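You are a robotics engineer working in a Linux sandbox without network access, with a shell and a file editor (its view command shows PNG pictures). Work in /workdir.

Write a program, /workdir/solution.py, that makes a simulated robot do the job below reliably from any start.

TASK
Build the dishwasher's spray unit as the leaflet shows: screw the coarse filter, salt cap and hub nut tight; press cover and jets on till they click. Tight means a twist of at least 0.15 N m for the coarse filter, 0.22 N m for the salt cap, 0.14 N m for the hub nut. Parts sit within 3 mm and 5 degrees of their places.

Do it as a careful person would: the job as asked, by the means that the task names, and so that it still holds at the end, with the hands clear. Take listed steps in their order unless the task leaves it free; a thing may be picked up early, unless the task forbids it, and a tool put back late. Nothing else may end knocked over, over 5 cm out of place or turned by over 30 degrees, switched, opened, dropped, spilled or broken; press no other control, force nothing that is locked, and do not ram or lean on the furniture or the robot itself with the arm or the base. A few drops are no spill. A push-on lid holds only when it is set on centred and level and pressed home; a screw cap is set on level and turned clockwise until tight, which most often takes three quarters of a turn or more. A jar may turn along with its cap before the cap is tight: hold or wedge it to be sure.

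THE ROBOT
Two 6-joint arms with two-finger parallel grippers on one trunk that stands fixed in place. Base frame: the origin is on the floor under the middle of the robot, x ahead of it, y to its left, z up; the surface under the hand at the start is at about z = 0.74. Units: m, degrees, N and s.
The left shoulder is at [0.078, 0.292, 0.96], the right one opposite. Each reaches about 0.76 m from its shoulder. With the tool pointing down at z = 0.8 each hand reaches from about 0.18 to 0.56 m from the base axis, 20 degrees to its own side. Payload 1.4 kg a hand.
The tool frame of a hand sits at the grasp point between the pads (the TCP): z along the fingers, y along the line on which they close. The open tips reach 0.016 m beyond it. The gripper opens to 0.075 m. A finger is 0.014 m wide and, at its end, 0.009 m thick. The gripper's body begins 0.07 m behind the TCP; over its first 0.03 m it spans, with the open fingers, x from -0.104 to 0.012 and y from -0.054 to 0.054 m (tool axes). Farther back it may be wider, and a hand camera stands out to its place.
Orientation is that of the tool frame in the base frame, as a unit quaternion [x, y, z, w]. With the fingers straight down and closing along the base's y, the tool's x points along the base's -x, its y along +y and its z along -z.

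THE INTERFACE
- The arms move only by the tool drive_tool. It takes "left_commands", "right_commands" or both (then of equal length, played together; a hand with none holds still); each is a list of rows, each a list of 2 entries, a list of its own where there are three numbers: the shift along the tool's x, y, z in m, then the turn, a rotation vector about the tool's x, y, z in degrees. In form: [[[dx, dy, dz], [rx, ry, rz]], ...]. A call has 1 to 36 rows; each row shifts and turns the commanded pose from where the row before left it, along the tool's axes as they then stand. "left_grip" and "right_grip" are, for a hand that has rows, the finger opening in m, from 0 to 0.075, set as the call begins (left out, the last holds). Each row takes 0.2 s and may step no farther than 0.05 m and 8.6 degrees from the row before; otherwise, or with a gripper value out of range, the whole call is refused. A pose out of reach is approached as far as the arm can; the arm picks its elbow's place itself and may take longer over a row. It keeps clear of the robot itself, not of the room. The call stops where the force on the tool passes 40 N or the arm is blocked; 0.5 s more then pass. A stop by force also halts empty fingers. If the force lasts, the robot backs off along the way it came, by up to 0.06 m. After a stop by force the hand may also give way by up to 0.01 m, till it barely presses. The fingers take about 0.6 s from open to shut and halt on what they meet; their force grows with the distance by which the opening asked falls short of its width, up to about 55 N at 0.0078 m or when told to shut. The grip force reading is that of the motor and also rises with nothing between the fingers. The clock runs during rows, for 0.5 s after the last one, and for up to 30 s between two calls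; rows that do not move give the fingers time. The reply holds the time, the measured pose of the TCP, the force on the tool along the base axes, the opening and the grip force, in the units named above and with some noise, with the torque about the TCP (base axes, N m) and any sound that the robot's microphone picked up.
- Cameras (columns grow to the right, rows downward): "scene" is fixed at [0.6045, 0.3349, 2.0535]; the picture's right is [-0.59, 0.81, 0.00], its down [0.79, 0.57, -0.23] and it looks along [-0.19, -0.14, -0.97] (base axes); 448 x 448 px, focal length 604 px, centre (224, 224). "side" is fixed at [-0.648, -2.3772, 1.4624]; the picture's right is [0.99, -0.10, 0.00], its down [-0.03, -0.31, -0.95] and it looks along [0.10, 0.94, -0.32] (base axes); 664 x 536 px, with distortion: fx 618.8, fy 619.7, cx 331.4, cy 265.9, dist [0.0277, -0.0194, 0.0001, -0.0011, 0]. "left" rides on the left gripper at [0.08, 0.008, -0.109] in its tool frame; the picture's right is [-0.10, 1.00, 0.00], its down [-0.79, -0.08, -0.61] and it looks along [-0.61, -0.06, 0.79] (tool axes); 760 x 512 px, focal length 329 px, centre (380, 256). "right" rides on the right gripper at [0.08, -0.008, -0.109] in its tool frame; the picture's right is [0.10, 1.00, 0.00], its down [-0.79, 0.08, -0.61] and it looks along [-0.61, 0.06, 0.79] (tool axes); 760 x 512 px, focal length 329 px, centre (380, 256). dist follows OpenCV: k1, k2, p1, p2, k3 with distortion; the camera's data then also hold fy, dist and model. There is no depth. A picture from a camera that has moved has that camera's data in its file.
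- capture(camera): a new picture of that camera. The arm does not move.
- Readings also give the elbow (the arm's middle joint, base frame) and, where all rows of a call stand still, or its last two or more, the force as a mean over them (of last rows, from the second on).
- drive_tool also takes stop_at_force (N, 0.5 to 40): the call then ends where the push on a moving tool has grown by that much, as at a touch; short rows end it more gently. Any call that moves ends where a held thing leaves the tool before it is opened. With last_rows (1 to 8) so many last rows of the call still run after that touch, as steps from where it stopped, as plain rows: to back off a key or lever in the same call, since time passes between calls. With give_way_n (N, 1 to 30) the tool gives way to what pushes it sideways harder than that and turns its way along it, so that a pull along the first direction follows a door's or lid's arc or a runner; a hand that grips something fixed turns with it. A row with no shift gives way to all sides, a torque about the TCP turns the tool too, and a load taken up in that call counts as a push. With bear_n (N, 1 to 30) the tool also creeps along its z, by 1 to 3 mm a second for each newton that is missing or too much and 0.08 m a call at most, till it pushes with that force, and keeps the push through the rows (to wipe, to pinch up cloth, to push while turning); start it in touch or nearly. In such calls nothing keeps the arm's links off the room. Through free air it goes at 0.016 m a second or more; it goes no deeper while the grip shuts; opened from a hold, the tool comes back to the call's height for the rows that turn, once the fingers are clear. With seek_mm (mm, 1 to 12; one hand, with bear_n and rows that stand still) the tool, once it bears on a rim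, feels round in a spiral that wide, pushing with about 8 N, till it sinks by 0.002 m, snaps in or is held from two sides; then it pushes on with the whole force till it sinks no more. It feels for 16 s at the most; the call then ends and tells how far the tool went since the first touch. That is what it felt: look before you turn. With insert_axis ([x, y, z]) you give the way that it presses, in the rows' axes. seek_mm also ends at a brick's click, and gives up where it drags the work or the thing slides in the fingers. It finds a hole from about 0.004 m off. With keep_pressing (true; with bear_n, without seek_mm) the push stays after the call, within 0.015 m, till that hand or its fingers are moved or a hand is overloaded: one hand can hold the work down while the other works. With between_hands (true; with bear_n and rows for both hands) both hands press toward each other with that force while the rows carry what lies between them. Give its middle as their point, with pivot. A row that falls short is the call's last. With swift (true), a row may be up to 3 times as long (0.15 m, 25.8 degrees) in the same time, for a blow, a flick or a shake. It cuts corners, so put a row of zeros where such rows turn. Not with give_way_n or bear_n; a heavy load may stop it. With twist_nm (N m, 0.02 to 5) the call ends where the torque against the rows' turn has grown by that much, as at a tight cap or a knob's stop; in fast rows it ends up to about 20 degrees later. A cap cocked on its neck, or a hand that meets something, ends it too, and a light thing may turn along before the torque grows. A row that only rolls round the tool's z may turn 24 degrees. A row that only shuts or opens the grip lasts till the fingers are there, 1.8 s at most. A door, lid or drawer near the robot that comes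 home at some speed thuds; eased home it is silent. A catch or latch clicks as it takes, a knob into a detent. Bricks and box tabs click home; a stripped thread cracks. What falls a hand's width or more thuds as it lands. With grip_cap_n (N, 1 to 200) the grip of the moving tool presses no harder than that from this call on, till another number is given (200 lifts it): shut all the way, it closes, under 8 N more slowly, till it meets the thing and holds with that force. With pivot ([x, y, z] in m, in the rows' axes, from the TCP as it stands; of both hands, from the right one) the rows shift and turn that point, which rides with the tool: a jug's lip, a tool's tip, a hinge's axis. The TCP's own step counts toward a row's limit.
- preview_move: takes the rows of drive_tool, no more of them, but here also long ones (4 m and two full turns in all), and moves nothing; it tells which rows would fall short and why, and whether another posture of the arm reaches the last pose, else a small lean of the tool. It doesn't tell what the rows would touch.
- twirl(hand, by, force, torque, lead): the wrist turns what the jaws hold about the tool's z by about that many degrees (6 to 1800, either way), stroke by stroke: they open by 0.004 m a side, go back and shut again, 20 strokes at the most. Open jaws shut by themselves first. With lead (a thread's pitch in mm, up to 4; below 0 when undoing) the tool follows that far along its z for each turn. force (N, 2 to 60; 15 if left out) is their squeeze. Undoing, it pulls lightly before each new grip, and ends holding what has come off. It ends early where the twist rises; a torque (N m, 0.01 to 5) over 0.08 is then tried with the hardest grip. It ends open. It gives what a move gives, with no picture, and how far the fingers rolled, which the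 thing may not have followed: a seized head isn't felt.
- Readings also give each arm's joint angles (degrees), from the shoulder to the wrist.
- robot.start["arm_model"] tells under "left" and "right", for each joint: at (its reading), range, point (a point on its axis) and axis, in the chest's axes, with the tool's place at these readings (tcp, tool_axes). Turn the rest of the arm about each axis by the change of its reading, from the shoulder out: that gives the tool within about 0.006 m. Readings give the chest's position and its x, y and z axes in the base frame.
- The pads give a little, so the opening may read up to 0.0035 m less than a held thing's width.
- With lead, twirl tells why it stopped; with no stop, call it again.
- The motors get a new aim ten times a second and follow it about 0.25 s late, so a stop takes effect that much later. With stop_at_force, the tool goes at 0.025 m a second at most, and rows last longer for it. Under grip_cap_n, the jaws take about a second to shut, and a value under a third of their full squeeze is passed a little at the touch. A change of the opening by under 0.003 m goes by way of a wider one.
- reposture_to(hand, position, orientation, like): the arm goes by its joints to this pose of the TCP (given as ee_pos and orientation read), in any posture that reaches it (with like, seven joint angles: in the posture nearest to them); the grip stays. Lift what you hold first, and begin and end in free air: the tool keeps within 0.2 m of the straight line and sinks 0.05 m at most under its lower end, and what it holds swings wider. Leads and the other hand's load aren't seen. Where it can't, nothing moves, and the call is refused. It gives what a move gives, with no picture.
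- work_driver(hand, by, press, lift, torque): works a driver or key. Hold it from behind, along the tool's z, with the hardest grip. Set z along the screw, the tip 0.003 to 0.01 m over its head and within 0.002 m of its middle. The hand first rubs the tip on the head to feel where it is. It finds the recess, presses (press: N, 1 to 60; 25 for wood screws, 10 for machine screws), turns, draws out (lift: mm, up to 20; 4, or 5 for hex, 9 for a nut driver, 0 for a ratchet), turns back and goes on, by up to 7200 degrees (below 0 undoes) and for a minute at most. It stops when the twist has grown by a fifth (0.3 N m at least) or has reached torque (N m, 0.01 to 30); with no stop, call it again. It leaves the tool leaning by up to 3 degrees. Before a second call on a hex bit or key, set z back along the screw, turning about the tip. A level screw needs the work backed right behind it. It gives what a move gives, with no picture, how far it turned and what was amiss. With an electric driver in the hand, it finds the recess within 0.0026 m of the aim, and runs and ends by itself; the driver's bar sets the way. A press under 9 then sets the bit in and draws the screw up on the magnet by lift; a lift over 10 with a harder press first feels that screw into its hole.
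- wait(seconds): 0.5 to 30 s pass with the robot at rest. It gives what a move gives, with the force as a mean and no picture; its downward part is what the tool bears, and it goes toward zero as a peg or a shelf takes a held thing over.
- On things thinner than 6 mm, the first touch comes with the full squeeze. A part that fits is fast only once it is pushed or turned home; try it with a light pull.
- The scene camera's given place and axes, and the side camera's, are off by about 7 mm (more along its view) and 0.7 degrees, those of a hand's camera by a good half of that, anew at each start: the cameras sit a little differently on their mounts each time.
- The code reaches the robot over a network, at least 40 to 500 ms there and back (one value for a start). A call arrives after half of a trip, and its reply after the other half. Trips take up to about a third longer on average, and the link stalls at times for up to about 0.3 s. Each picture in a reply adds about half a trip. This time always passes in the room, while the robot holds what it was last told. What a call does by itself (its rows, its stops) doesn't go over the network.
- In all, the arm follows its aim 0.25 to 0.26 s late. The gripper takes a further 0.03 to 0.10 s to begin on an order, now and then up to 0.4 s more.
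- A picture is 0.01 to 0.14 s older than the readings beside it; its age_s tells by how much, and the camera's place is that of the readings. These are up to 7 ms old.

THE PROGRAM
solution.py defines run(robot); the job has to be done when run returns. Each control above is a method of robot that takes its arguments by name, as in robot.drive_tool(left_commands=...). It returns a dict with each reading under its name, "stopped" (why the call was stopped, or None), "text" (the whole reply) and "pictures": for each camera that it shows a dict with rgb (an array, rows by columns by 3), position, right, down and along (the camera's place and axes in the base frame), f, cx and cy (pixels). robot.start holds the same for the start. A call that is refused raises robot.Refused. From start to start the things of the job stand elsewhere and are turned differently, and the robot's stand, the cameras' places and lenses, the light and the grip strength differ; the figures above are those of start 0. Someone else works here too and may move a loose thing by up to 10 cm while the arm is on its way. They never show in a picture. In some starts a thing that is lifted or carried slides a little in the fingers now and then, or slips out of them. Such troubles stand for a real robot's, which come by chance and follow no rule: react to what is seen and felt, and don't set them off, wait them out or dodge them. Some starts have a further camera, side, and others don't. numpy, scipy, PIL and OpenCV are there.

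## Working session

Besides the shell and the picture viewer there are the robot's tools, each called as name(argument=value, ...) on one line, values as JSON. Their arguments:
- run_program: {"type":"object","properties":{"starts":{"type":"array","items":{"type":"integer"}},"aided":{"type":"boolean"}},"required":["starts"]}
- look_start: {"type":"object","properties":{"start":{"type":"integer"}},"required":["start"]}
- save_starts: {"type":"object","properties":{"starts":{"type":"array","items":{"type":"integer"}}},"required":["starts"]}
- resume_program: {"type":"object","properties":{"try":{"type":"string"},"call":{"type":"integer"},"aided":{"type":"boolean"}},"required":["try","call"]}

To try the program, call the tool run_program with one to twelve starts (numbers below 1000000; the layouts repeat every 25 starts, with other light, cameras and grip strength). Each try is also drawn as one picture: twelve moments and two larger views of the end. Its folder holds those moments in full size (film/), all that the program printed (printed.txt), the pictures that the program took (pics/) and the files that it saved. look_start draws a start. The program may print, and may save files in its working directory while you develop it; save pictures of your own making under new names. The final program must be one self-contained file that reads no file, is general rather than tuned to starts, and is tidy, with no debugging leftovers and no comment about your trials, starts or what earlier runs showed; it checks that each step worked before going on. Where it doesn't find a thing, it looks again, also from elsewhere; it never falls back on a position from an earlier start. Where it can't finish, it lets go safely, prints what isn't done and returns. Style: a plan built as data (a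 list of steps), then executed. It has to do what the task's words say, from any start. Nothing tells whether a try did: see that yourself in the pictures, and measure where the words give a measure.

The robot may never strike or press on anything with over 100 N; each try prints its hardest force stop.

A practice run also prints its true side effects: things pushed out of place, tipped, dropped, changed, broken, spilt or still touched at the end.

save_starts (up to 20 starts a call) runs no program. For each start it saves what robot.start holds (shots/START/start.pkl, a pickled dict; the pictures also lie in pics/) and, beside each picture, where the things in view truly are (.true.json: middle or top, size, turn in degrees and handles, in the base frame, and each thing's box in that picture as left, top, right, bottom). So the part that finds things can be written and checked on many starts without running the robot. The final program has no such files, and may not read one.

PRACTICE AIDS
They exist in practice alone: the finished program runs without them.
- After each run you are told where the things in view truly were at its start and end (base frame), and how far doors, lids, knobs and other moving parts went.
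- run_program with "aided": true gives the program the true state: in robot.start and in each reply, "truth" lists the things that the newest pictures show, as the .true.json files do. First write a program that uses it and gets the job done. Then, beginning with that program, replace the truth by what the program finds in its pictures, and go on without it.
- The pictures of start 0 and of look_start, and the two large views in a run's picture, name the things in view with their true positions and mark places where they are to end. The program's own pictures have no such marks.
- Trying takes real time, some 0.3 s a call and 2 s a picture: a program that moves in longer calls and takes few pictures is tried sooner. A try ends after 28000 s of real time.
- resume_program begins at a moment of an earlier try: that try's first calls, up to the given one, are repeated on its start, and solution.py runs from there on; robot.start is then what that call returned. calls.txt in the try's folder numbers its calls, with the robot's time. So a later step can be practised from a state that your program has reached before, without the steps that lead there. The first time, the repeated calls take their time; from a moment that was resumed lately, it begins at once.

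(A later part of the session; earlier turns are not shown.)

```bash
cd /workdir; cat src/geom.py src/shape.py src/parts.py
```

```text
import re
from dataclasses import dataclass, replace
from functools import cached_property, lru_cache
from itertools import product

import cv2
import numpy as np
from scipy.optimize import least_squares
from scipy.spatial.transform import Rotation

# ---------------------------------------------------------------- poses (4 x 4 matrices)

X, Y, Z = np.eye(3)


def unit(v):
    return v / (np.linalg.norm(v, axis=-1, keepdims=True) + 1e-12)


def dot(a, b):
    return np.sum(a * b, -1)


def rot(vector):
    """The rotation matrices of rotation vectors in radians."""
    return Rotation.from_rotvec(np.array(vector, float).reshape(-1, 3)).as_matrix().reshape(np.shape(vector) + (3,))


def turn(axis, degrees):
    return rot(axis * np.radians(degrees)[..., None])


def rotvec(matrix):
    return Rotation.from_matrix(matrix).as_rotvec()


def turned(rotation, vector):
    return (rotation @ np.asarray(vector, float)[..., None])[..., 0]


def angle_about(axis, a, b):
    """The degrees by which a has to turn about the axis to point like b."""
    return np.degrees(np.arctan2(dot(axis, np.cross(a, b)), dot(a, b) - dot(a, axis) * dot(b, axis)))


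def pose(position=(0, 0, 0), rotation=np.eye(3)):
    T = np.zeros(np.broadcast_shapes(np.shape(position)[:-1], rotation.shape[:-2]) + (4, 4))
    T[..., :3, :3], T[..., :3, 3], T[..., 3, 3] = rotation, position, 1
    return T


def inverse(T):
    back = np.swapaxes(T[..., :3, :3], -1, -2)
    return pose(-turned(back, T[..., :3, 3]), back)


def apply(T, points):
    """The points as a pose carries them; for many poses, all of the points for each."""
    return np.asarray(points) @ np.swapaxes(T[..., :3, :3], -1, -2) + (T[:3, 3] if T.ndim == 2 else T[:, None, :3, 3])


def nudged(T, step):
    """T shifted by step[:3] and turned about its own origin by step[3:], along the outer axes."""
    return pose(T[..., :3, 3] + step[..., :3], rot(step[..., 3:]) @ T[..., :3, :3])


def difference(A, B):
    """The step that nudges B into A."""
    return np.concatenate([A[..., :3, 3] - B[..., :3, 3], rotvec(A[..., :3, :3] @ np.swapaxes(B[..., :3, :3], -1, -2))], -1)


def shifted(T, shift):
    return pose(T[..., :3, 3] + shift, T[..., :3, :3])


def heading(T):
    return np.degrees(np.arctan2(T[1, 0], T[0, 0]))


def wrap(degrees, period=360.0):
    return (degrees + period / 2) % period - period / 2


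# ---------------------------------------------------------------- shapes of things

# A cue weighs lightness, red against green and yellow against blue so that a thing stands out from its ground.
ANY, LIGHT, DARK, GREY = (0, 0, 0), (1, 0, 0), (-1, 0, 0), (0, -0.5, -2)


class Shape:
    """A thing as a camera sees it: points along its edges, and solids that hide what lies behind.

    An edge point has a tangent, the normals of its two faces, the radius of its rounding and a cue. It
    counts where it is part of the outline or, if it is a crease, wherever one of its faces is seen.
    """

    def __init__(self, boxes=(), tubes=()):
        self.edges = np.zeros((0, 17))
        self.boxes, self.tubes = [np.array(box) for box in boxes], list(tubes)

    @cached_property
    def bounds(self):
        corners = np.vstack(self.boxes + [[(x - r, y - r, low), (x + r, y + r, high)] for x, y, _, r, low, high in self.tubes] + [self.edges[:, :3]])
        return np.array([corners.min(0), corners.max(0)])

    def edge(self, points, tangent, one, other, bevel=0.0, cue=ANY, crease=False):
        rows = np.zeros((len(points), 17))
        rows[:, 0:3] = points - bevel * (np.asarray(one) + other)
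        rows[:, 3:6], rows[:, 6:9], rows[:, 9:12], rows[:, 12:] = tangent, one, other, (bevel, crease, *cue)
        self.edges = np.vstack([self.edges, rows])

    def circle(self, centre, radius, face=1, hole=False, count=48, **look):
        """The upper (face 1) or lower (face -1) rim of an upright cylinder or hole."""
        angles = (np.arange(count) + 0.5) * 2 * np.pi / count
        out = np.c_[np.cos(angles), np.sin(angles), np.zeros(count)]
        self.edge(centre + radius * out, np.cross(Z, out), face * Z, -out if hole else out, **look)

    def line(self, start, end, one, other, count=20, **look):
        start, end = np.array(start), np.array(end)
        self.edge(start + np.linspace(0.06, 0.94, count)[:, None] * (end - start), unit(end - start), one, other, **look)

    def cylinder(self, radius, low, high, xy=(0, 0), bore=0.0, bevel=0.0005, cue=ANY, count=48, foot=True):
        self.circle((*xy, high), radius, count=count, bevel=bevel, cue=cue)
        if foot:
            self.circle((*xy, low), radius, face=-1, count=count, bevel=bevel, cue=cue)
        heights = np.linspace(low, high, 3 + min(10, int(count * (high - low) / (6 * radius))))[1:-1]
        for side in (1, -1):
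            self.edge([(*xy, z) for z in heights], side * Z, np.zeros(3), np.zeros(3), bevel=radius, cue=cue)
        self.tubes.append((*xy, bore, radius, low, high))
        return self

    def block(self, low, high, count=10, **look):
        corners = np.array([low, high])
        for a, b, c in ((0, 1, 2), (1, 2, 0), (2, 0, 1)):
            for i, j in ((0, 0), (0, 1), (1, 0), (1, 1)):
                ends = corners.copy()
                ends[:, b], ends[:, c] = corners[i, b], corners[j, c]
                self.line(*ends, (2 * i - 1) * np.eye(3)[b], (2 * j - 1) * np.eye(3)[c],
                          count=int(count * np.ptp(ends[:, a]) / np.ptp(corners, axis=0).max() + 0.5), **look)
        self.boxes.append(corners)

    def outline(self, eye):
        """The edge points as they lie for an eye there, the way out of the thing at each, and which of them show."""
        core, tangent, one, other = np.hsplit(self.edges[:, :12], 4)
        bevel = self.edges[:, 12:13]
        ray = core - eye
        across = ray - np.sum(ray * tangent, 1, keepdims=True) * tangent
        out = unit(np.cross(tangent, ray))
        flank = ~one.any(1)
        fronts = (np.sum(one * ray, 1) < 0).astype(int) + (np.sum(other * ray, 1) < 0)
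        creased = (fronts == 2) & (self.edges[:, 13] > 0)
        out *= np.where(flank | (np.sum(out * np.where(creased[:, None], other, one + other), 1) > 0), 1, -1)[:, None]
        sine = np.clip(bevel / (np.linalg.norm(across, axis=1, keepdims=True) + 1e-9), 0, 0.99)
        lean = np.where(creased[:, None], unit(one + other), out * np.sqrt(1 - sine ** 2) - unit(across) * sine)
        return core + bevel * lean, out, flank | (fronts == 1) | creased

    def hides(self, eye, points, margin=0.0):
        """Which of the points the thing's solids hide from the eye."""
        ray = points - eye
        ray = np.where(np.abs(ray) < 1e-9, 1e-9, ray)
        hidden = np.zeros(len(points), bool)
        for low, high in self.boxes:
            a, b = (low - margin - eye) / ray, (high + margin - eye) / ray
            hidden |= np.maximum(np.minimum(a, b).max(1), 0) < np.minimum(np.maximum(a, b).min(1), 1)
        for x, y, bore, radius, low, high in self.tubes:
            a, b = (low - margin - eye[2]) / ray[:, 2], (high + margin - eye[2]) / ray[:, 2]
            enter, leave = np.maximum(np.minimum(a, b), 0), np.minimum(np.maximum(a, b), 1)
            offset, flat = eye[:2] - (x, y), ray[:, :2]
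            nearest = np.clip(-(flat @ offset) / np.sum(flat * flat, 1), enter, leave)
            near, first, last = (np.linalg.norm(offset + t[:, None] * flat, axis=1) for t in (nearest, enter, leave))
            hidden |= (enter < leave) & (near < radius + margin) & (np.maximum(first, last) > bore - margin)
        return hidden

    def distance(self, points):
        """How far each point lies outside the thing's solids."""
        points, nearest = np.ascontiguousarray(points.T), np.inf
        for low, high in self.boxes:
            beyond = np.maximum(low[:, None] - points, points - high[:, None])
            nearest = np.minimum(nearest, np.sqrt(np.sum(np.maximum(beyond, 0) ** 2, 0)) + np.minimum(beyond.max(0), 0))
        for x, y, _, radius, low, high in self.tubes:
            side = np.sqrt((points[0] - x) ** 2 + (points[1] - y) ** 2) - radius
            end = np.maximum(low - points[2], points[2] - high)
            outside = np.sqrt(np.maximum(side, 0) ** 2 + np.maximum(end, 0) ** 2)
            nearest = np.minimum(nearest, outside + np.minimum(np.maximum(side, end), 0))
        return nearest


# ---------------------------------------------------------------- the parts

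RED, ORANGE, YELLOW, GREEN, BLUE = (0, 1, 0), (0, 0.5, 0.5), (0, 0, 0.9), (0, -1, 0), (0, -0.3, -0.8)
STEEL = (0.35, -0.4, -1.8)


def knob_shape(radius, height, bevel, cue):
    return Shape().cylinder(radius, 0, height, bevel=bevel, cue=cue)


def ring_shape(radius, bore, height, cue):
    shape = Shape().cylinder(radius, 0, height, bore=bore, cue=cue)
    shape.circle((0, 0, height), bore, hole=True, cue=cue)
    shape.circle((0, 0, 0), bore, hole=True, face=-1, cue=cue)
    return shape


CUP, CUP_BORE = "fine filter", 0.0247   # it is open at both ends


def fine_filter_shape():
    shape = Shape().cylinder(0.0282, 0.052, 0.0657, bore=CUP_BORE, bevel=0.0001, cue=BLUE, count=64)
    shape.circle((0, 0, 0.0657), CUP_BORE, hole=True, cue=BLUE)
    shape.circle((0, 0, 0), 0.0282, face=-1, cue=BLUE)
    shape.tubes.append((0, 0, 0.024, 0.0275, 0, 0.052))
    return shape


def coarse_filter_shape():
    shape = Shape().cylinder(0.0281, 0.040, 0.045, cue=STEEL, count=64).cylinder(0.0224, 0, 0.040, count=32)
    shape.circle((0, 0, 0.045), 0.0181, hole=True, crease=True, cue=LIGHT, count=32)
    shape.block((-0.0246, -0.006, 0.045), (0.0246, 0.006, 0.0557), count=16, bevel=0.0012)
    return shape


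PLATE_HOLES, PLATE_HANDLE = ((-0.0452, 0.0292), (0.0502, 0.0152)), np.array([(-0.0072, -0.0424, 0.003), (0.031, -0.0292, 0.0187)])


def plate_shape():
    shape = Shape()
    shape.block((-0.0932, -0.0682, 0), (0.0932, 0.0682, 0.003), count=40, cue=GREY)
    shape.boxes.clear()
    for x, radius in PLATE_HOLES:
        shape.circle((x, 0, 0.003), radius, hole=True, crease=True, cue=STEEL)
    shape.block(*PLATE_HANDLE, count=10, bevel=0.001)
    shape.boxes.append(np.array([(-0.093, -0.068, 0), (0.093, 0.068, 0.002)]))
    return shape


BLADE = ((0.022, 0.0503, 0.140), (0.0186, 0.0208, 0.0126))
BLADE_TOP, HUB_TOP, PEG_TOP = 0.013, 0.016, 0.018


def spray_arm_shape():
    shape = Shape().cylinder(0.023, 0, HUB_TOP, bore=0.0094, bevel=0.002)
    shape.circle((0, 0, HUB_TOP), 0.0094, hole=True, crease=True, cue=LIGHT, count=32)
    for end in (1, -1):
        for peg in PEGS:
            shape.cylinder(0.00385, BLADE_TOP, PEG_TOP, (end * peg, 0), bevel=0.0003, cue=DARK, count=12)
        for side, (height, face) in product((1, -1), ((BLADE_TOP, Z), (0.003, -Z))):
            corners = np.c_[np.transpose(BLADE) * (end, side), [height] * 3]
            for a, b, count in zip(corners, corners[1:], (5, 18)):
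                shape.line(a, b, face, unit(np.cross(b - a, Z)) * -end * side, count, bevel=0.001)
        shape.line((end * 0.1492, -0.004, BLADE_TOP), (end * 0.1492, 0.004, BLADE_TOP), Z, end * X, 3, bevel=0.001)
    shape.boxes += [np.array([(-x, -y, 0.003), (x, y, BLADE_TOP - 0.001)]) for x, y in ((0.148, 0.011), (0.105, 0.015), (0.075, 0.018))]
    return shape


REST_TOP = 0.014


def rest_shape():
    shape = Shape()
    shape.block((-0.062, -0.032, 0), (0.062, 0.032, 0.004), count=24, cue=STEEL)
    shape.boxes.append(np.array([(-0.059, -0.009, 0), (0.059, 0.009, REST_TOP)]))
    return shape


@dataclass(frozen=True)
class Grip:
    """The fingers close on this width, over a point of the part and with their tips at a height above its foot."""
    width: float
    height: float
    yaws: tuple = ()  # of the tool against the part; none if any will do
    xy: tuple = (0, 0)
    roll: float = 0   # by which the fingers' line slopes till the part has lined up with them

    @property
    def opening(self):
        return self.width + max(0.007, 0.18 * self.width)


@dataclass(frozen=True)
class Kind:
    name: str
    shape: Shape
    paint: tuple      # red against green, yellow against blue, and the tolerance, as shares of the brightness
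    face: float       # the height of what is seen from above
    grips: tuple      # the first one mounts the part; the others only fetch it
    period: int = 0   # the turn after which the part looks the same; 0 if it is round

    @cached_property
    def radius(self):
        return np.hypot(*self.shape.outline(100 * Z)[0][:, :2].T).max()

    @cached_property
    def fetch_grips(self):
        """All grips; for a round part also one with the pads' front edges, and those with one finger higher than the other."""
        plain = self.grips[-1]
        grips = list(self.grips) + ([] if plain.yaws else [replace(plain, xy=(0.003, 0))])
        for roll in () if plain.yaws else (7, -7, 15, -15, 23, -23):
            sine = abs(np.sin(np.radians(roll)))
            low, high = 0.001 + (plain.opening / 2 + 0.004) * sine, self.face - 0.0045 - plain.width / 2 * sine
            if low <= high:
                grips.append(replace(plain, height=float(np.clip(plain.height, low, high)), roll=roll))
        return grips

    @cached_property
    def spheres(self):
        """Rows of centre and radius that roughly fill the part."""
        step = min(0.008, self.radius / 2)
        across = np.arange(-int(self.radius / step), int(self.radius / step) + 1)[::1 if self.radius < 0.02 else 2] * step
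        grid = np.stack(np.meshgrid(across, across, np.arange(step, 0.07, 2 * step)), -1).reshape(-1, 3)
        grid = grid[self.shape.distance(grid) < step * 0.9]
        return np.c_[grid, np.full(len(grid), step)]


WHITE_PAINT, STEEL_PAINT, ORANGE_PAINT, BLUE_PAINT = (-0.004, -0.009, 0.07), (-0.012, -0.026, 0.036), (0.22, 0.24, 0.1), (-0.10, -0.26, 0.1)
ACROSS, ALONG = (0, 180), (90, 270, 70, 110, 250, 290)
BLADE_GRIPS = tuple(grip for end in (1, -1) for grip in (Grip(0.0077, BLADE_TOP + 0.0005, ALONG, (end * PEGS[1], 0)), Grip(0.0275, 0.003, ACROSS, (end * 0.13, 0))))
KINDS = {kind.name: kind for kind in (
    Kind("mesh plate", plate_shape(), STEEL_PAINT, 0.003, (Grip(0.012, 0.005, ACROSS, (0.010, -0.036)),), 360),
    Kind("spray arm", spray_arm_shape(), STEEL_PAINT, BLADE_TOP, (Grip(0.046, 0.004, ACROSS), *BLADE_GRIPS), 180),
    Kind("washer rest", rest_shape(), (-0.038, -0.003, 0.036), 0.004, (), 180),
    Kind("fine filter", fine_filter_shape(), BLUE_PAINT, 0.066, (Grip(0.056, 0.057),)),
    Kind("coarse filter", coarse_filter_shape(), STEEL_PAINT, 0.046, (Grip(0.012, 0.0475, ACROSS), Grip(0.056, 0.034)), 180),
    Kind("salt cap", knob_shape(0.026, 0.020, 0.0024, GREEN), (-0.26, 0.03, 0.1), 0.020, (Grip(0.052, 0.005),)),
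    Kind("salt seal", ring_shape(0.026, 0.021, 0.005, ORANGE), ORANGE_PAINT, 0.005, (Grip(0.052, 0.0005),)),
    Kind("bearing washer", ring_shape(0.017, 0.010, 0.006, YELLOW), (0.065, 0.28, 0.09), 0.006, (Grip(0.034, 0.0005),)),
    Kind("hub nut", knob_shape(0.0165, 0.018, 0.0024, BLUE), BLUE_PAINT, 0.018, (Grip(0.033, 0.004),)),
    Kind("pump cover", knob_shape(0.016, 0.016, 0.0018, ANY), WHITE_PAINT, 0.016, (Grip(0.032, 0.004),)),
    Kind("drain valve", knob_shape(0.009, 0.022, 0.002, RED), (0.37, 0.21, 0.08), 0.022, (Grip(0.018, 0.014),)),
    Kind("orange jet", knob_shape(0.008, 0.016, 0.0018, ORANGE), ORANGE_PAINT, 0.016, (Grip(0.016, 0.004),)),
    Kind("white jet", knob_shape(0.008, 0.013, 0.0015, ANY), WHITE_PAINT, 0.013, (Grip(0.016, 0.003),)))}
```

```bash
cd /workdir; cat src/models.py src/vision.py
```

```text
# The tub's frame stands on the bench under the post, with y toward the sump. Each part's frame is under its middle.
BENCH = 0.74
NECK, SUMP, DRAIN = (0, -0.078), (0, 0.095), (-0.036, 0.040)
BELLY, FLOOR, DECK, RIM, NECK_TOP, SHOULDER, POST_TOP = 0.020, 0.056, 0.075, 0.0815, 0.0935, 0.098, 0.132
PEGS = (0.130, 0.072)


def tub_shape():
    shape, side, near, step, far = Shape(), 0.075, -0.110, -0.050, 0.150
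    for s in (1, -1):
        shape.line((s * side, near, DECK), (s * side, step - 0.003, DECK), Z, s * X, 12, cue=DARK)
        shape.line((s * side, step, RIM), (s * side, far, RIM), Z, s * X, 36, cue=DARK, bevel=0.0027)
        shape.line((s * side, near, BELLY), (s * side, near, DECK), -Y, s * X, 6, cue=DARK)
        shape.boxes.append(np.sort([(s * 0.0735, step, BELLY), (s * 0.067, far - 0.0015, RIM - 0.0015)], axis=0))
    shape.line((-side, near, DECK), (side, near, DECK), Z, -Y, 28, cue=DARK)
    shape.line((-side, far, RIM), (side, far, RIM), Z, Y, 28, cue=DARK, bevel=0.0027)
    shape.boxes += [np.array(box) for box in (
        ((-side, near, BELLY), (side, step, DECK)), ((-side, step, BELLY), (side, far, FLOOR)),
        ((-0.0735, step, BELLY), (0.0735, step + 0.008, RIM - 0.0015)),
        ((-0.0735, far - 0.008, BELLY), (0.0735, far - 0.0015, RIM - 0.0015)))]
    shape.cylinder(0.0201, DECK, NECK_TOP, NECK, bevel=0.0017, cue=LIGHT, foot=False)
    shape.circle((*NECK, NECK_TOP), 0.016, hole=True, crease=True, cue=LIGHT)
    shape.cylinder(0.014, FLOOR, SHOULDER, bevel=0.0015, cue=LIGHT, foot=False, count=32)
    shape.cylinder(0.009, SHOULDER - 0.003, POST_TOP, bevel=0.0007, cue=LIGHT, foot=False, count=32)
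    shape.circle((*SUMP, FLOOR), 0.0284, hole=True, crease=True, cue=LIGHT)
    shape.circle((*DRAIN, FLOOR), 0.0095, hole=True, crease=True, cue=LIGHT, count=24)
    return shape


# One finger's outline as its own camera sees it, in the tool's frame with the fingers shut.
FINGER = np.array([(-44.0, 1.65, -28), (-7.8, -0.2, 15), (4.7, 0.1, 16.3), (5.6, 2.6, 16), (5.7, 7.3, -11.3), (6.4, 22.8, -50)]) / 1000


def finger_corners(width, side):
    return (FINGER + (0, width / 2, 0)) * (1, side, 1)


def fingers_shape(width):
    shape = Shape()
    for side in (1, -1):
        corners = finger_corners(width, side)
        for start, end, count in zip(corners, corners[1:], (13, 4, 1, 8, 12)):
            points = start + np.arange(1, count + 1)[:, None] / (count + 2 if count > 12 else count + 1) * (end - start)
            shape.edge(points, side * unit(end - start), np.zeros(3), np.zeros(3), cue=DARK)
    return shape


def hand_spheres(width):
    """Rows of centre and radius that fill the fingers, the gripper's body, the camera and the wrist."""
    finger = [(x, r, z, r) for z, r, xs in (
        (10.5, 4.5, (-7, -2.5, 2.5)), (3, 4.7, (-17, -7, 2.3)), (-6, 5.5, (-29, -14, 1.5)),
        (-17, 8, (-41, -21, -1)), (-30, 10.5, (-57, -39, -21, -3)), (-46, 12, (-75, -52, -28, -5))) for x in xs]
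    finger = np.array(finger) + (0, 500 * width, 0, 0)
    body = [(x, y, -74, 17) for x in np.linspace(-91, -1, 5) for y in np.linspace(-41, 41, 4)]
    behind = [(82, -10, -104, 20), (82, 10, -104, 20), (84, 0, -126, 24), (40, 0, -125, 24), (-44, 0, -135, 64), (-44, 0, -195, 60), (-44, 0, -255, 60)]
    return np.vstack([finger, finger * (1, -1, 1, 1), body, behind]) / 1000


TUB = tub_shape()
# What else stands around the tub: its feet and hose, the wall, the next kit, and the leaflet, which leans away.
FIXTURES = Shape(
    boxes=[((-0.101, -0.102, 0), (0.101, -0.076, 0.007)), ((-0.101, 0.114, 0), (-0.05, 0.141, 0.007)), ((0.05, 0.114, 0), (0.101, 0.141, 0.007)),
           ((0.07, 0.083, 0.022), (0.101, 0.107, 0.048)), ((-0.5, 0.415, 0), (0.6, 0.5, 1)), ((0.008, -0.495, 0), (0.108, -0.425, 0.08)),
           ((-0.2, -0.9, 0), (0.3, -0.475, 0.08)), ((0.125, -0.5, 0), (0.225, -0.43, 0.02))],
    tubes=[(-0.05, -0.41, 0, 0.021, 0, 0.05)])
LEAFLET = Shape(boxes=[((0, -0.22, -0.05), (0.3, 0.27, 0.33))]), pose((0.280, 0, 0), turn(Y, 34.0))
BENCH_EDGE = Shape(boxes=[((-0.5, -1, -0.1), (-0.131, 1, 0.1))]), pose()
AREA = (-0.19, -0.46), (0.30, 0.40)
# The robot's trunk in its base frame: a slab, a mast and the feet of both arms.
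TRUNK = Shape(boxes=[((-0.08, -0.43, 0.795), (0.168, 0.43, 0.865))], tubes=[(x, y, 0, 0.055, 0.86, 1.2) for x, y in ((0, 0), (0.06, 0.3), (0.06, -0.3))])


# ---------------------------------------------------------------- pictures

OPPONENT = np.float32([(1 / 3, 1 / 3, 1 / 3), (1, -1, 0), (0.5, 0.5, -1)])


def spread(shift, degrees):
    """A covariance for a pose: shift in mm and turn in degrees, each as one number or one for each axis."""
    return np.diag(np.r_[np.ones(3) * shift / 1000, np.radians(np.ones(3) * degrees)] ** 2 + 1e-12)


def reframed(covariance, rotation):
    both = np.kron(np.eye(2), rotation)
    return both @ covariance @ both.T


def sample(image, pixels):
    flat = pixels.astype(np.float32).reshape(len(pixels), -1, 2)
    return cv2.remap(image, flat, None, cv2.INTER_LINEAR, borderMode=cv2.BORDER_REPLICATE).reshape(pixels.shape[:-1] + image.shape[2:])


def contrast(step, cue):
    """How well colour steps (inside minus outside) agree with the cues; with no cue, any step counts."""
    return np.where(cue.any(-1), np.sum(step * cue, -1), np.linalg.norm(step * (1, 1.3, 1.3), axis=-1))


def hidden(eye, points, things, margin=0.001):
    """Which points lie behind the things, given as pairs of shape and pose."""
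    behind = np.zeros(len(points), bool)
    for shape, at in things:
        behind |= shape.hides(apply(inverse(at), eye), apply(inverse(at), points), margin)
    return behind


@dataclass
class Fit:
    pose: np.ndarray
    information: np.ndarray = None
    share: float = 0.0
    count: int = 0

    def good(self, share=0.6, count=12):
        return self.share >= share and self.count >= count


class Picture:
    """A hand camera's picture, white-balanced on the grey fingers, with that camera's pose and the pixels that they leave free."""

    def __init__(self, shot, camera, mount, width):
        self.f, self.centre, self.camera = shot["f"], np.array([shot["cx"], shot["cy"]]) - 0.5, mount
        hand = np.zeros(shot["rgb"].shape[:2], np.uint8)
        for side in (1, -1):
            beyond = np.array([(0.006, 0.026, -0.060), (0.006, 0.026, -0.085), (-0.06, 0.002, -0.085), (-0.06, 0.002, -0.04)])
            corners = np.vstack([finger_corners(width, side), (beyond + (0, width / 2, 0)) * (1, side, 1)])
            cv2.fillPoly(hand, [np.int32(self.project(corners) + 0.5)], 1)
        grey = np.median(shot["rgb"][:380][hand[:380] > 0], 0) + 1
        self.rgb = shot["rgb"].astype(np.float32) * np.float32(grey.mean() / grey)
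        self.colour = self.rgb @ OPPONENT.T
        rail = self.project([(0.006, -0.07, -0.058), (0.006, 0.07, -0.058), (0.006, 0.07, -0.1), (0.006, -0.07, -0.1)])
        cv2.fillPoly(hand, [np.int32(rail)], 1)
        self.free = cv2.dilate(hand, np.ones((7, 7), np.uint8)) == 0
        self.free[:2] = self.free[430:] = self.free[:, :2] = self.free[:, -2:] = False
        self.camera = camera

    def project(self, points):
        local = apply(inverse(self.camera), points)
        return local[..., :2] / np.maximum(local[..., 2:], 0.005) * self.f + self.centre

    def shows(self, pixels):
        whole = np.clip(pixels + 0.5, 0, np.array(self.free.shape[::-1]) - 1).astype(int)
        return self.free[whole[..., 1], whole[..., 0]]

    def screens(self, shape, at, others):
        """Those of the other things that may stand between the camera and this one."""
        def cone(shape, at):
            ray = apply(at, shape.bounds.mean(0)) - self.camera[:3, 3]
            sine = np.linalg.norm(np.ptp(shape.bounds, axis=0)) / 2 / np.linalg.norm(ray)
            return unit(ray), np.arcsin(sine) if sine < 1 else np.pi
        ray, half = cone(shape, at)
        return [other for other in others if np.arccos(min(1, cone(*other)[0] @ ray)) < half + cone(*other)[1] + 0.05]

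    def edges(self, shape, at, others=(), masked=True):
        """The shape's edge points that should show: their indices, places, pixels and outward normals in the picture."""
        eye = apply(inverse(at), self.camera[:3, 3])
        local, out, seen = shape.outline(eye)
        seen &= ~shape.hides(eye, local + 0.0008 * out + 0.002 * unit(eye - local))
        points = apply(at, local)
        pixels = self.project(points)
        if masked:
            seen &= self.shows(pixels)
        seen[seen] = ~hidden(self.camera[:3, 3], points[seen], others)
        index = np.flatnonzero(seen)
        along = unit(self.project(apply(at, local[index] + 1e-4 * shape.edges[index, 3:6])) - pixels[index])
        normals = along[:, ::-1] * (-1, 1)
        outward = self.project(apply(at, local[index] + 1e-4 * out[index])) - pixels[index]
        return index, points[index], pixels[index], normals * np.sign(np.sum(normals * outward, 1, keepdims=True))

    def probe(self, pixels, normals, offsets):
        """The colours across each edge point at these offsets, averaged a little along the edge."""
        along = normals[:, ::-1] * (-1, 1)
        line = pixels[:, None] + offsets[:, None] * normals[:, None]
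        return sum(sample(self.colour, line + step * along[:, None]) for step in (-1.2, 0, 1.2)) / 3

    def sweep(self, shape, at, reach, others=(), masked=True):
        """Slides the shape's outline over the picture, up to reach pixels: the best score and its shift."""
        index, _, pixels, normals = self.edges(shape, at, others, masked)
        if len(index) < 8:
            return 0.0, np.zeros(2)
        keep = slice(None, None, 1 + len(index) // 110)
        pixels, normals, cues = pixels[keep], normals[keep], shape.edges[index[keep], 14:]
        steps = np.linspace(-reach, reach, 2 * min(15, int(reach / 1.5 + 0.99)) + 1)
        shifts = np.stack(np.meshgrid(steps, steps), -1).reshape(-1, 2)
        gap = max(1.8, reach / 15)
        moved = pixels[:, None] + shifts
        step = sample(self.colour, moved - gap * normals[:, None]) - sample(self.colour, moved + gap * normals[:, None])
        strength = np.maximum(contrast(step, cues[:, None]), 0)
        score = np.mean(strength / (strength + 25) * (self.shows(moved) if masked else 1), 0)
        best = np.argmax(score * (1 - 0.1 * np.sum(shifts ** 2, 1) / max(reach, 1) ** 2))
        return score[best], shifts[best]

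    def fit(self, shape, start, covariance, others=(), reach=0.0, masked=True, guess=None):
        """The pose near start (known to within covariance) at which the shape's edges lie on the picture's."""
        at, stiffness, bias = start if guess is None else guess, np.linalg.inv(covariance), 0.0
        prior = np.block([[stiffness, np.zeros((6, 1))], [np.zeros((1, 6)), 1 / 0.25 ** 2]])
        others = self.screens(shape, at, others)
        shift = self.sweep(shape, at, reach, others, masked)[1] if reach else np.zeros(2)
        for span in (7, 5, 4, 3, 2.5, 2, 2) if reach else (4, 3, 2.5, 2, 2):
            index, points, pixels, normals = self.edges(shape, at, others, masked)
            if len(index) < 6:
                return Fit(start)
            offsets = np.arange(-span - 1.5, span + 1.6, 0.5)
            colours = self.probe(pixels + shift, normals, offsets)
            strength = contrast(colours[:, :-4] - colours[:, 4:], shape.edges[index, None, 14:])
            before, middle, after = strength[:, :-2], strength[:, 1:-1], strength[:, 2:]
            peaks = np.where((middle >= before) & (middle > after), np.maximum(middle, 0), 0)
            best = np.arange(len(index)), np.argmax(np.sqrt(peaks) * np.exp(-(offsets[3:-3] / span) ** 2), 1)
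            fine = 0.25 * (before[best] - after[best]) / (before[best] - 2 * middle[best] + after[best] - 1e-6)
            gaps = offsets[3:-3][best[1]] + np.clip(fine, -0.25, 0.25) + normals @ shift - bias
            clear = np.clip((peaks[best] - 4) / 16, 0, 1)

            local = apply(inverse(self.camera), points)
            slope = np.c_[normals, -np.sum(normals * local[:, :2], 1) / local[:, 2]] * self.f / local[:, 2:] @ self.camera[:3, :3].T
            jacobian = np.c_[slope, np.cross(points - at[:3, 3], slope), np.ones(len(index))]
            misses, error = gaps - normals @ shift, np.r_[difference(at, start), bias]
            for _ in range(3):
                weights = clear / (1 + (misses / (0.35 * span)) ** 2) ** 2 / 0.7 ** 2
                normal = jacobian.T @ (weights[:, None] * jacobian)
                step = np.linalg.solve(normal + prior, jacobian.T @ (weights * gaps) - prior @ error)
                misses = gaps - jacobian @ step
            at, bias, shift = nudged(at, step[:6]), bias + step[6], np.zeros(2)
        hits = (np.abs(misses) < 1.0) & (clear > 0.15)
        information = normal[:6, :6] - np.outer(normal[:6, 6], normal[:6, 6]) / (normal[6, 6] + prior[6, 6])
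        return Fit(at, information, hits.mean(), int(hits.sum()))

    def plan(self, height, low, high, cell, others=()):
        """This picture's colours as seen from straight above on a level plane, where they are valid, and their places."""
        xs, ys = (np.arange(a, b, cell) for a, b in zip(low, high))
        points = np.stack([*np.meshgrid(xs, ys, indexing="ij"), np.full((len(xs), len(ys)), height)], -1)
        pixels = self.project(points)
        valid = self.shows(pixels) & (unit(self.camera[:3, 3] - points)[..., 2] > 0.45)
        valid[valid] = ~hidden(self.camera[:3, 3], points[valid], others)
        return sample(cv2.blur(self.colour, (2, 2)), pixels + 0.5), valid, points


def ring_mean(image, valid, inner, outer, cell):
    """The mean of a plan view over a ring around each cell, and the share of that ring that is valid."""
    size = int(outer / cell + 1)
    radius = np.hypot(*np.mgrid[-size:size + 1, -size:size + 1]) * cell
    kernel = np.float32(np.clip((outer - radius) / cell + 0.5, 0, 1) * (np.clip((radius - inner) / cell + 0.5, 0, 1) if inner else 1))
    total, share = (cv2.filter2D(np.float32(a), -1, kernel / kernel.sum(), borderType=cv2.BORDER_CONSTANT) for a in (image * valid, valid))
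    return total / np.maximum(share, 0.05), share


def peaks_of(score, least, apart, most):
    """The cells of the highest peaks of a score, apart cells from each other."""
    score, found = score.copy(), []
    while len(found) < most and score.max() > least:
        i, j = np.unravel_index(np.argmax(score), score.shape)
        found.append((i, j))
        score[max(0, i - apart):i + apart + 1, max(0, j - apart):j + apart + 1] = least
    return found


def find_tub(picture):
    """Looks for the salt neck, a light ring with dark inside and around it, and turns the tub's outline about it."""
    cell, fits = 0.002, []
    colour, valid, points = picture.plan(NECK_TOP, (-0.3, -0.7), (0.4, 0.7), cell)
    light = np.log(colour[..., 0] + 10)
    (inside, _), (ring, seen), (around, _) = (ring_mean(light, valid, *band, cell) for band in ((0, 0.012), (0.016, 0.020), (0.025, 0.031)))
    for i, j in peaks_of((ring - np.maximum(inside, around)) * (seen > 0.6), 0.12, 10, 3):
        starts = [pose(points[i, j] - turn(Z, angle) @ (*NECK, NECK_TOP), turn(Z, angle)) for angle in range(-80, 81, 4)]
        scores = np.array([[picture.sweep(TUB, at, 9)[0] * len(picture.edges(TUB, at)[0]) ** 0.5] for at in starts])
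        for k, _ in peaks_of(scores, 0, 1, 3):
            fit = picture.fit(TUB, starts[k], spread(10, 3), reach=10)
            fits.append(picture.fit(TUB, starts[k], spread(10, 3), reach=4, guess=fit.pose))
            if fits[-1].good(0.86, 150):
                return fits[-1]
    return Fit(pose())


def find_fingers(picture, width, depths):
    """Where the tool lies in a picture whose camera stands at its supposed mount."""
    shape, view = fingers_shape(width), picture.camera[:3, 2]
    starts = sorted((pose(depth * view) for depth in depths), key=lambda at: -picture.sweep(shape, at, 30, masked=False)[0])
    fits = [picture.fit(shape, pose(), spread(4, 0.3), reach=30, masked=False, guess=start) for start in starts[:3]]
    fits = [picture.fit(shape, pose(), spread(4, 0.3), reach=4, masked=False, guess=fit.pose) for fit in fits]
    return max(fits, key=lambda fit: fit.count)


def likeness(colour, paint):
    """From 0 to 1, how well the colours of a plan view match a paint. White must also outshine its surroundings."""
    light = colour[..., 0]
    match = np.clip(1.6 - np.linalg.norm(colour[..., 1:] / (3 * light[..., None] + 10) - paint[:2], axis=-1) / paint[2], 0, 1)
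    if paint is WHITE_PAINT:
        match *= np.clip(5 * light / (cv2.medianBlur(np.uint8(np.minimum(light, 255)), 35) + 1.0) - 5.1, 0, 1)
    return match


@lru_cache(maxsize=None)
def stencil(kind, angle, cell):
    """A filter that weighs a part's top view against a band around it."""
    size = int(kind.radius / cell) + 6
    grid = np.stack([*np.mgrid[-size:size + 1, -size:size + 1] * cell, np.zeros((2 * size + 1,) * 2)], -1)
    inside = np.uint8(kind.shape.hides(100 * Z, grid.reshape(-1, 3) @ turn(Z, angle)).reshape(grid.shape[:2]))
    away = cv2.distanceTransform(1 - inside, cv2.DIST_L2, 3)
    band = (away > 1.5) & (away < 5)
    return np.float32(inside / inside.sum() - band / band.sum())


def candidates(picture, kind, level, area, others):
    """The poses within an area, standing at that level, at which the picture has a patch of a part's colour and form."""
    cell = 0.002 if kind.radius < 0.05 else 0.004
    colour, valid, points = picture.plan(level + kind.face, *area, cell, others)
    match = np.float32((likeness(colour, kind.paint) - 0.5) * valid)
    angles = np.arange(0, kind.period or 1, 5 if kind.radius > 0.12 else 10)
    scores = np.array([cv2.filter2D(match, -1, stencil(kind, angle, cell), borderType=cv2.BORDER_CONSTANT) for angle in angles])
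    for i, j in peaks_of(scores.max(0), 0.33, int(kind.radius / cell), 4):
        starts = [pose(points[i, j] - kind.face * Z, turn(Z, angle)) for angle in angles[scores[:, i, j] > 0.9 * scores[:, i, j].max()]]
        near = picture.screens(kind.shape, starts[0], others)
        yield max(starts, key=lambda at: picture.sweep(kind.shape, at, 4, near)[0]) if kind.period else starts[0]


def painted(picture, kind, at, others):
    """Whether a part's visible top has its colour; a white one must be lighter than the ground on all sides."""
    reach = np.ones(2) * max(kind.radius, 0.036)
    colour, valid, points = picture.plan(at[2, 3] + kind.face, at[:2, 3] - reach, at[:2, 3] + reach, 0.002, others)
    match, colour, points = likeness(colour, kind.paint)[valid], colour[valid], apply(inverse(at), points[valid]) * (1, 1, 0)
    top = kind.shape.hides(100 * Z, points, -0.001)
    if not top.any() or match[top].mean() < 0.5:
        return False
    if kind.paint is WHITE_PAINT:
        band, sector = np.abs(np.hypot(*points.T[:2]) - kind.radius - 0.005) < 0.003, angle_about(Z, X, points) // 45
        return all(np.median(colour[band & (sector == k), 0]) < 0.93 * np.median(colour[top, 0]) for k in np.unique(sector[band]))
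    return True
```

```bash
cd /workdir; cat src/arm.py src/world.py
```

```text
# ---------------------------------------------------------------- arms

JOINTS = [0, 1, 3, 4, 5, 6]
DOWN = np.diag([-1.0, 1.0, -1.0])
OPEN = 0.075
PLAY = np.array([0.13, 0.25, 0.17, 0.22, 0.22, 0.2])   # degrees by which each joint trails its command
STIFFNESS = 620    # N for each metre by which the command lies below what the tool touches
LEAST_ELBOW = 28   # degrees; a straighter arm follows badly
STILL = [[0, 0, 0], [0, 0, 0]]


def exact(axes):
    """The rotation nearest to three rounded axes."""
    return Rotation.from_matrix(np.transpose(axes)).as_matrix()


def camera_of(shot):
    return pose(shot["position"], exact([shot["right"], shot["down"], shot["along"]]))


def eased(length, pace):
    """The shares of a way at each row, for a soft start and end."""
    return (1 - np.cos(np.linspace(0, np.pi, int(1.5 * length / pace) + 2)[1:, None])) / 2


class Chain:
    """An arm's kinematics as its motors know them: a swivel, three parallel joints and a wrist. Angles in degrees."""

    def __init__(self, model, chest):
        self.home, self.limits, points, axes = (np.array(model[key], float)[JOINTS] for key in ("at", "range", "point", "axis"))
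        self.limits[2, 0] = LEAST_ELBOW
        self.points, self.axes = apply(chest, points), unit(axes) @ chest[:3, :3].T
        self.tool = chest @ pose(model["tcp"], exact(model["tool_axes"]))
        self.wrist = self.points[5] + self.axes[5] * dot(self.points[4] - self.points[5], self.axes[5])

    def forward(self, joints):
        T = self.tool
        for i in reversed(range(6)):
            rotation = turn(self.axes[i], joints[..., i] - self.home[i])
            T = pose(self.points[i] - rotation @ self.points[i], rotation) @ T
        return T

    def solve(self, T):
        """The joints for poses; where one is too far, the elbow's angle lies below its limit."""
        (swivel, hinge, _, _, side, shaft), points = self.axes, self.points
        rotation = T[..., :3, :3] @ self.tool[:3, :3].T
        wrist = T[..., :3, 3] + turned(rotation, self.wrist - self.tool[:3, 3]) - points[0]
        swing = angle_about(swivel, self.wrist - points[0], wrist)
        rotation, wrist = turn(swivel, -swing) @ rotation, points[0] + turned(turn(swivel, -swing), wrist)
        new_shaft = turned(rotation, shaft)
        new_side = unit(np.cross(hinge, new_shaft)) * np.sign(dot(side, np.cross(hinge, shaft)))
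        pitch = angle_about(hinge, side, new_side)
        yaw = angle_about(new_side, turned(turn(hinge, pitch), shaft), new_shaft)
        roll = angle_about(new_shaft, new_side, turned(rotation, side))
        span = wrist + turned(turn(hinge, pitch), points[3] - self.wrist) - points[1]
        upper, fore, span = (v - dot(v, hinge)[..., None] * hinge for v in (points[2] - points[1], points[3] - points[2], span))
        cosine = (dot(span, span) - dot(upper, upper) - dot(fore, fore)) / (2 * np.sqrt(dot(upper, upper) * dot(fore, fore)))
        elbow = np.degrees(np.arccos(np.clip(cosine, -1, 1))) - angle_about(hinge, upper, fore)
        kept = np.maximum(elbow, LEAST_ELBOW - self.home[2])
        shoulder = angle_about(hinge, upper + turned(turn(hinge, kept), fore), span)
        return wrap(self.home + np.stack([swing, shoulder, elbow, pitch - shoulder - kept, yaw, roll], -1))

    def slack(self, joints):
        """How many degrees the joints stay within their limits."""
        return np.minimum(joints - self.limits[:, 0], self.limits[:, 1] - joints).min(-1)


class Arm:
    """One arm. Its errors (joint offsets, sag, base, camera mount) turn readings into true poses and back."""

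    DOUBT = np.r_[[0.4] * 3, [2.2] * 3, [0.0015] * 3, np.radians([0.15, 0.3, 0.2]), [0.004] * 3, np.radians([0.3] * 3)]
    EASY = np.array([0.0, 30, 90, 60, 90, 0])

    def __init__(self, robot, hand):
        self.robot, self.hand, self.side = robot, hand, 1 if hand == "left" else -1
        start = robot.start
        self.chain = Chain(start["arm_model"][hand], pose(start["chest position"], exact(start["chest axes"])))
        self.leaning, self.mount_offsets = np.zeros(6), []
        self.part, self.grip, self.hold, self.parked, self.sounds = None, None, None, False, []
        self.calibrate(np.zeros(len(self.DOUBT)), pose())
        self.read(start)
        self.given_mount = inverse(self.reading) @ camera_of(start["pictures"][hand])

    def read(self, reply):
        self.reply, self.width, self.force = reply, reply[self.hand + "_width"], reply[self.hand + "_wrist_force"]
        self.sounds += re.findall(r"snap|click|pop|crack|thud", str(reply.get("heard")))
        self.reading = pose(reply[self.hand + "_ee_pos"], Rotation.from_quat(reply[self.hand + "_orientation"]).as_matrix())
        self.joints = self.chain.solve(self.reading)

    def rest(self):
        """Waits till the arm has stopped swinging."""
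        for _ in range(8):
            before = self.reading
            self.read(self.robot.wait(seconds=0.5))
            if np.abs(difference(self.reading, before)[:3]).max() < 0.00025:
                break

    def capture(self):
        """Takes a picture at rest. The camera's place in it is the newest and finest reading of the arm."""
        self.rest()
        shot = self.robot.capture(camera=self.hand)["pictures"][self.hand]
        self.mount_offsets.append(difference(inverse(self.reading) @ camera_of(shot), self.given_mount))
        self.joints = self.chain.solve(camera_of(shot) @ inverse(nudged(self.given_mount, np.median(self.mount_offsets, 0))))
        return shot

    def bend(self, joints, errors):
        """By how much the joints truly differ from their readings: their offsets, and the sag under the arm's weight."""
        slopes = np.concatenate([np.cumsum(joints[..., 1:4], -1) - (0, 14, 0), 90 - joints[..., 4:5]], -1)
        return errors[:6] + np.sin(np.radians(slopes)) @ np.diag([0, 0.55, 0.25, 0.9, 0.4, 0])[1:5]

    def base(self, errors):
        """Where the arm is truly mounted, given that its readings are nearly right in an easy posture."""
        lean = rot(errors[9:12] + (0, -0.0168, 0))
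        read, bent = self.chain.forward(np.array([self.EASY, self.EASY + self.bend(self.EASY, errors)]))[:, :3, 3]
        return pose(read - lean @ bent + errors[6:9] + (-0.0006, 0, 0.0016), lean)

    def bent(self, joints, errors):
        return self.chain.forward(joints + self.bend(joints, errors))

    def true(self, joints):
        """Where the tool is at these readings, in the tub's frame."""
        return self.stand @ self.bent(joints, self.errors)

    def mount(self, errors=None):
        return nudged(self.given_mount, (self.errors if errors is None else errors)[12:])

    def calibrate(self, errors, tub):
        self.errors, self.stand = errors, inverse(tub) @ self.base(errors)

    def aim(self, T):
        """The joint readings at which the tool truly is at T."""
        joints = self.chain.solve(inverse(self.stand) @ T)
        return joints - self.bend(joints - self.errors[:6], self.errors)

    def reaches(self, T, spare=1.0):
        return self.chain.slack(self.aim(T)) > spare

    @property
    def tool(self):
        return self.true(self.joints)

    @property
    def twist(self):
        """The torque against a clockwise turn, with the joints' friction in it."""
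        return self.reply[self.hand + "_moment"][2]

    @property
    def gripping(self):
        return abs(self.width - self.grip.width + 0.0015) < 0.004

    @property
    def held(self):
        """Where the part in the hand is."""
        return self.tool @ inverse(self.hold)

    def call(self, rows, grip=None, **options):
        self.read(self.robot.drive_tool(**{self.hand + "_commands": rows}, **({} if grip is None else {self.hand + "_grip": float(grip)}), **options))
        return self.reply

    def follow(self, path, grip=None, play=PLAY, **options):
        """Leads the joints through a path, a row for each step, with the command ahead by the play of each joint."""
        last, commands = self.joints, [self.joints + play * self.leaning]
        for joints in path:
            moving = np.abs(joints - last) > 0.025
            self.leaning, last = np.where(moving, np.sign(joints - last), self.leaning), np.where(moving, joints, last)
            commands.append(last + play * self.leaning)
        poses = self.chain.forward(np.array(commands))
        rows = []
        for A, B in zip(poses, poses[1:]):
            step = difference(B, A)
            count = int(max(np.linalg.norm(step[:3]) / 0.049, np.linalg.norm(step[3:]) / np.radians(8.4))) + 1
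            for k in range(count):
                back = (rot(step[3:] * k / count) @ A[:3, :3]).T
                rows.append([(back @ step[:3] / count).tolist(), np.degrees(back @ step[3:] / count).tolist()])
        for k in range(0, len(rows), 36):
            if self.call(rows[k:k + 36], grip, **options)["stopped"]:
                break
        return self.reply["stopped"]

    def line(self, start, end, pace):
        """The joints along a straight way, drawn in where it is out of reach."""
        step = difference(end, start)
        return self.within_limits(self.aim(nudged(start, eased(max(np.linalg.norm(step[:3]), 0.3 * np.linalg.norm(step[3:])), pace) * step)))

    def sweep(self, start, end, pace):
        """The joints on their own straight way between two poses."""
        start, end = self.within_limits(self.aim(start)), self.within_limits(self.aim(end))
        step = difference(self.true(end), self.true(start))
        return start + eased(max(np.linalg.norm(step[:3]), np.abs(end - start).max() / 190), pace) * (end - start)

    def within_limits(self, joints):
        return np.clip(joints, self.chain.limits[:, 0], self.chain.limits[:, 1] - 0.5)

    def go(self, goal, pace=0.01, grip=None, **options):
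        return self.follow(self.line(self.tool, goal, pace), grip, **options)

    def push(self, depth, force):
        """Goes down by about that much, or till it pushes with that force. Returns whether it met it."""
        stopped = self.go(shifted(self.tool, -(depth + force / (0.8 * STIFFNESS)) * Z), 0.004, stop_at_force=force)
        self.relax()
        return bool(stopped)

    def relax(self):
        """Takes the weight off whatever the tool bears on."""
        for _ in range(4):
            if self.force[2] > 3:
                self.go(shifted(self.tool, 0.8 * self.force[2] / STIFFNESS * Z))

    def miss(self, goal):
        step = difference(goal, self.tool)
        return max(np.linalg.norm(step[:2]), 0.5 * abs(step[2]), 0.04 * np.linalg.norm(step[3:]))

    def settle(self, goal, tolerance=0.0004, tries=9):
        """Takes out what friction has left of a move, in ever smaller steps."""
        for _ in range(tries):
            if self.miss(goal) < tolerance:
                break
            gain = 1 if self.miss(goal) > 0.002 else np.array([0.7, 0.7, 0.45, 0.3, 0.3, 0.3])
            if self.follow(self.line(self.tool, nudged(self.tool, gain * difference(goal, self.tool)), 0.005), play=PLAY / 2):
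                break
        return self.miss(goal)


class Calibration:
    """Finds the errors of both arms and the tub's place from all sightings of the tub and of the fingers."""

    def __init__(self, arms):
        self.arms, self.place, self.sightings = arms, np.array([0.4, 0, 0]), {arm: ([], []) for arm in arms}
        for arm in arms:
            arm.calibrate(arm.errors, self.tub)

    @staticmethod
    def on_bench(place):
        return pose((*place[:2], BENCH), turn(Z, place[2]))

    @property
    def tub(self):
        return self.on_bench(self.place)

    def seen(self, arm, is_tub):
        return len(self.sightings[arm][is_tub])

    def add(self, arm, camera, fit, is_tub):
        """A fit made with the camera supposed there: of the tub in the room, or of the fingers in the tool's frame."""
        noise = np.linalg.inv(spread(0.6, 0.12) if is_tub else spread(0.3, 0.25))
        values, vectors = np.linalg.eigh(noise - noise @ np.linalg.solve(fit.information + noise, noise))
        if is_tub and not any(self.seen(other, True) for other in self.arms):
            self.place = np.r_[(self.tub @ fit.pose)[:2, 3], heading(self.tub @ fit.pose)]
        self.sightings[arm][is_tub].append((arm.joints, inverse(camera) @ fit.pose, (vectors * np.sqrt(np.maximum(values, 0))).T))

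    def misses(self, guess):
        misses = [(guess[:3] - self.place) * 1e-3]
        for arm, errors in zip(self.arms, np.split(guess[3:] * np.tile(Arm.DOUBT, 2), 2)):
            for is_tub, sightings in enumerate(self.sightings[arm]):
                if sightings:
                    joints, seen, weights = map(np.array, zip(*sightings))
                    seen = arm.mount(errors) @ seen
                    if is_tub:
                        seen = inverse(self.on_bench(guess)) @ arm.base(errors) @ arm.bent(joints, errors) @ seen
                    miss = turned(weights, difference(seen, pose()))
                    size = dot(miss, miss)[:, None] + 1e-9
                    misses.append((miss * np.sqrt(30 * np.log1p(size / 30) / size)).ravel())
        return np.concatenate(misses + [guess[3:]])

    def solve(self):
        guess = np.concatenate([self.place] + [arm.errors / Arm.DOUBT for arm in self.arms])
        guess = least_squares(self.misses, guess, x_scale="jac", max_nfev=12, ftol=1e-4).x
        self.place = guess[:3]
        for arm, errors in zip(self.arms, np.split(guess[3:], 2)):
            arm.calibrate(errors * Arm.DOUBT, self.tub)


# ---------------------------------------------------------------- what stands where

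@dataclass(eq=False)
class Part:
    kind: Kind
    pose: np.ndarray = None   # in the tub's frame; None while it is not known
    loose: bool = True        # False once it is in a hand or mounted


class Scene:
    """The parts' places as the pictures so far have shown them."""

    def __init__(self, trunk):
        self.fixed = [(TUB, pose()), (FIXTURES, pose()), LEAFLET, (TRUNK, trunk)]
        self.parts = [Part(kind) for kind in KINDS.values() for _ in range(2 if "jet" in kind.name else 1)]
        self.rest = self.named("washer rest")[0]

    def named(self, name):
        return [part for part in self.parts if part.kind.name == name]

    def things(self, *but):
        return self.fixed + [(part.kind.shape, part.pose) for part in self.parts if part.pose is not None and part not in but]

    def level(self, kind, at):
        """The height at which a part would stand there: on the bench, or for a ring on the rest's bar."""
        if kind.face > 0.007 or kind.period:
            return 0.0
        return REST_TOP * (self.rest.pose is None or np.all(np.abs(apply(inverse(self.rest.pose), at[:3, 3])[:2]) < (0.062, 0.014)))

    def recognise(self, picture, part, at):
        """The part's pose if the picture shows it at about that one, and whether the place was in plain view."""
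        kind, others = part.kind, picture.screens(part.kind.shape, at, self.things(part))
        whole = len(picture.edges(kind.shape, at, masked=False)[0])
        shown = len(picture.edges(kind.shape, at, others)[0]) / max(whole, 1)
        steep = unit(picture.camera[:3, 3] - at[:3, 3])[2]
        if shown < 0.55 or steep < 0.5:
            return None, False
        doubt = spread((8, 8, 1.5 * (kind.radius > 0.05)), (0, 0, 8 * bool(kind.period)))
        fit = picture.fit(kind.shape, at, doubt, others, reach=9)
        if kind.period:
            fit = picture.fit(kind.shape, at, doubt, others, reach=3, guess=fit.pose)
        if fit.good(0.64, 0.45 * whole) and (painted(picture, kind, fit.pose, others) or part.pose is not None and fit.share > 0.85):
            return fit.pose, True
        return None, shown > 0.8 and steep > 0.6

    def free(self, part, at):
        """Whether the part could stand there without being inside a fixture or a larger thing."""
        core, smaller = apply(at, part.kind.spheres[:, :3]), [p for p in self.parts[self.parts.index(part):] if p.kind is not part.kind]
        return all(np.mean(shape.distance(apply(inverse(there), core)) < 0) < 0.25 for shape, there in self.things(part, *smaller))

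    def update(self, picture):
        """Follows the loose parts that a picture shows and searches it for missing ones. Returns those it saw."""
        seen = []
        for part in (part for part in self.parts if part.loose):
            found = None
            if part.pose is not None:
                part.pose[2, 3] = self.level(part.kind, part.pose)
                found, plain = self.recognise(picture, part, part.pose)
                if plain or not self.free(part, part.pose):
                    part.pose = found
            if part.pose is None:
                part.pose = found = self.search(picture, part)
            if found is not None:
                seen.append(part)
        return seen

    def search(self, picture, part):
        for level in {self.level(part.kind, self.rest.pose), 0.0} if self.rest.pose is not None else {self.level(part.kind, pose())}:
            for at in candidates(picture, part.kind, level, AREA, self.fixed[:1]):
                if self.level(part.kind, at) == level and self.free(part, at):
                    found = self.recognise(picture, part, at)[0]
                    if found is not None and self.free(part, found):
                        return found
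        return None
```

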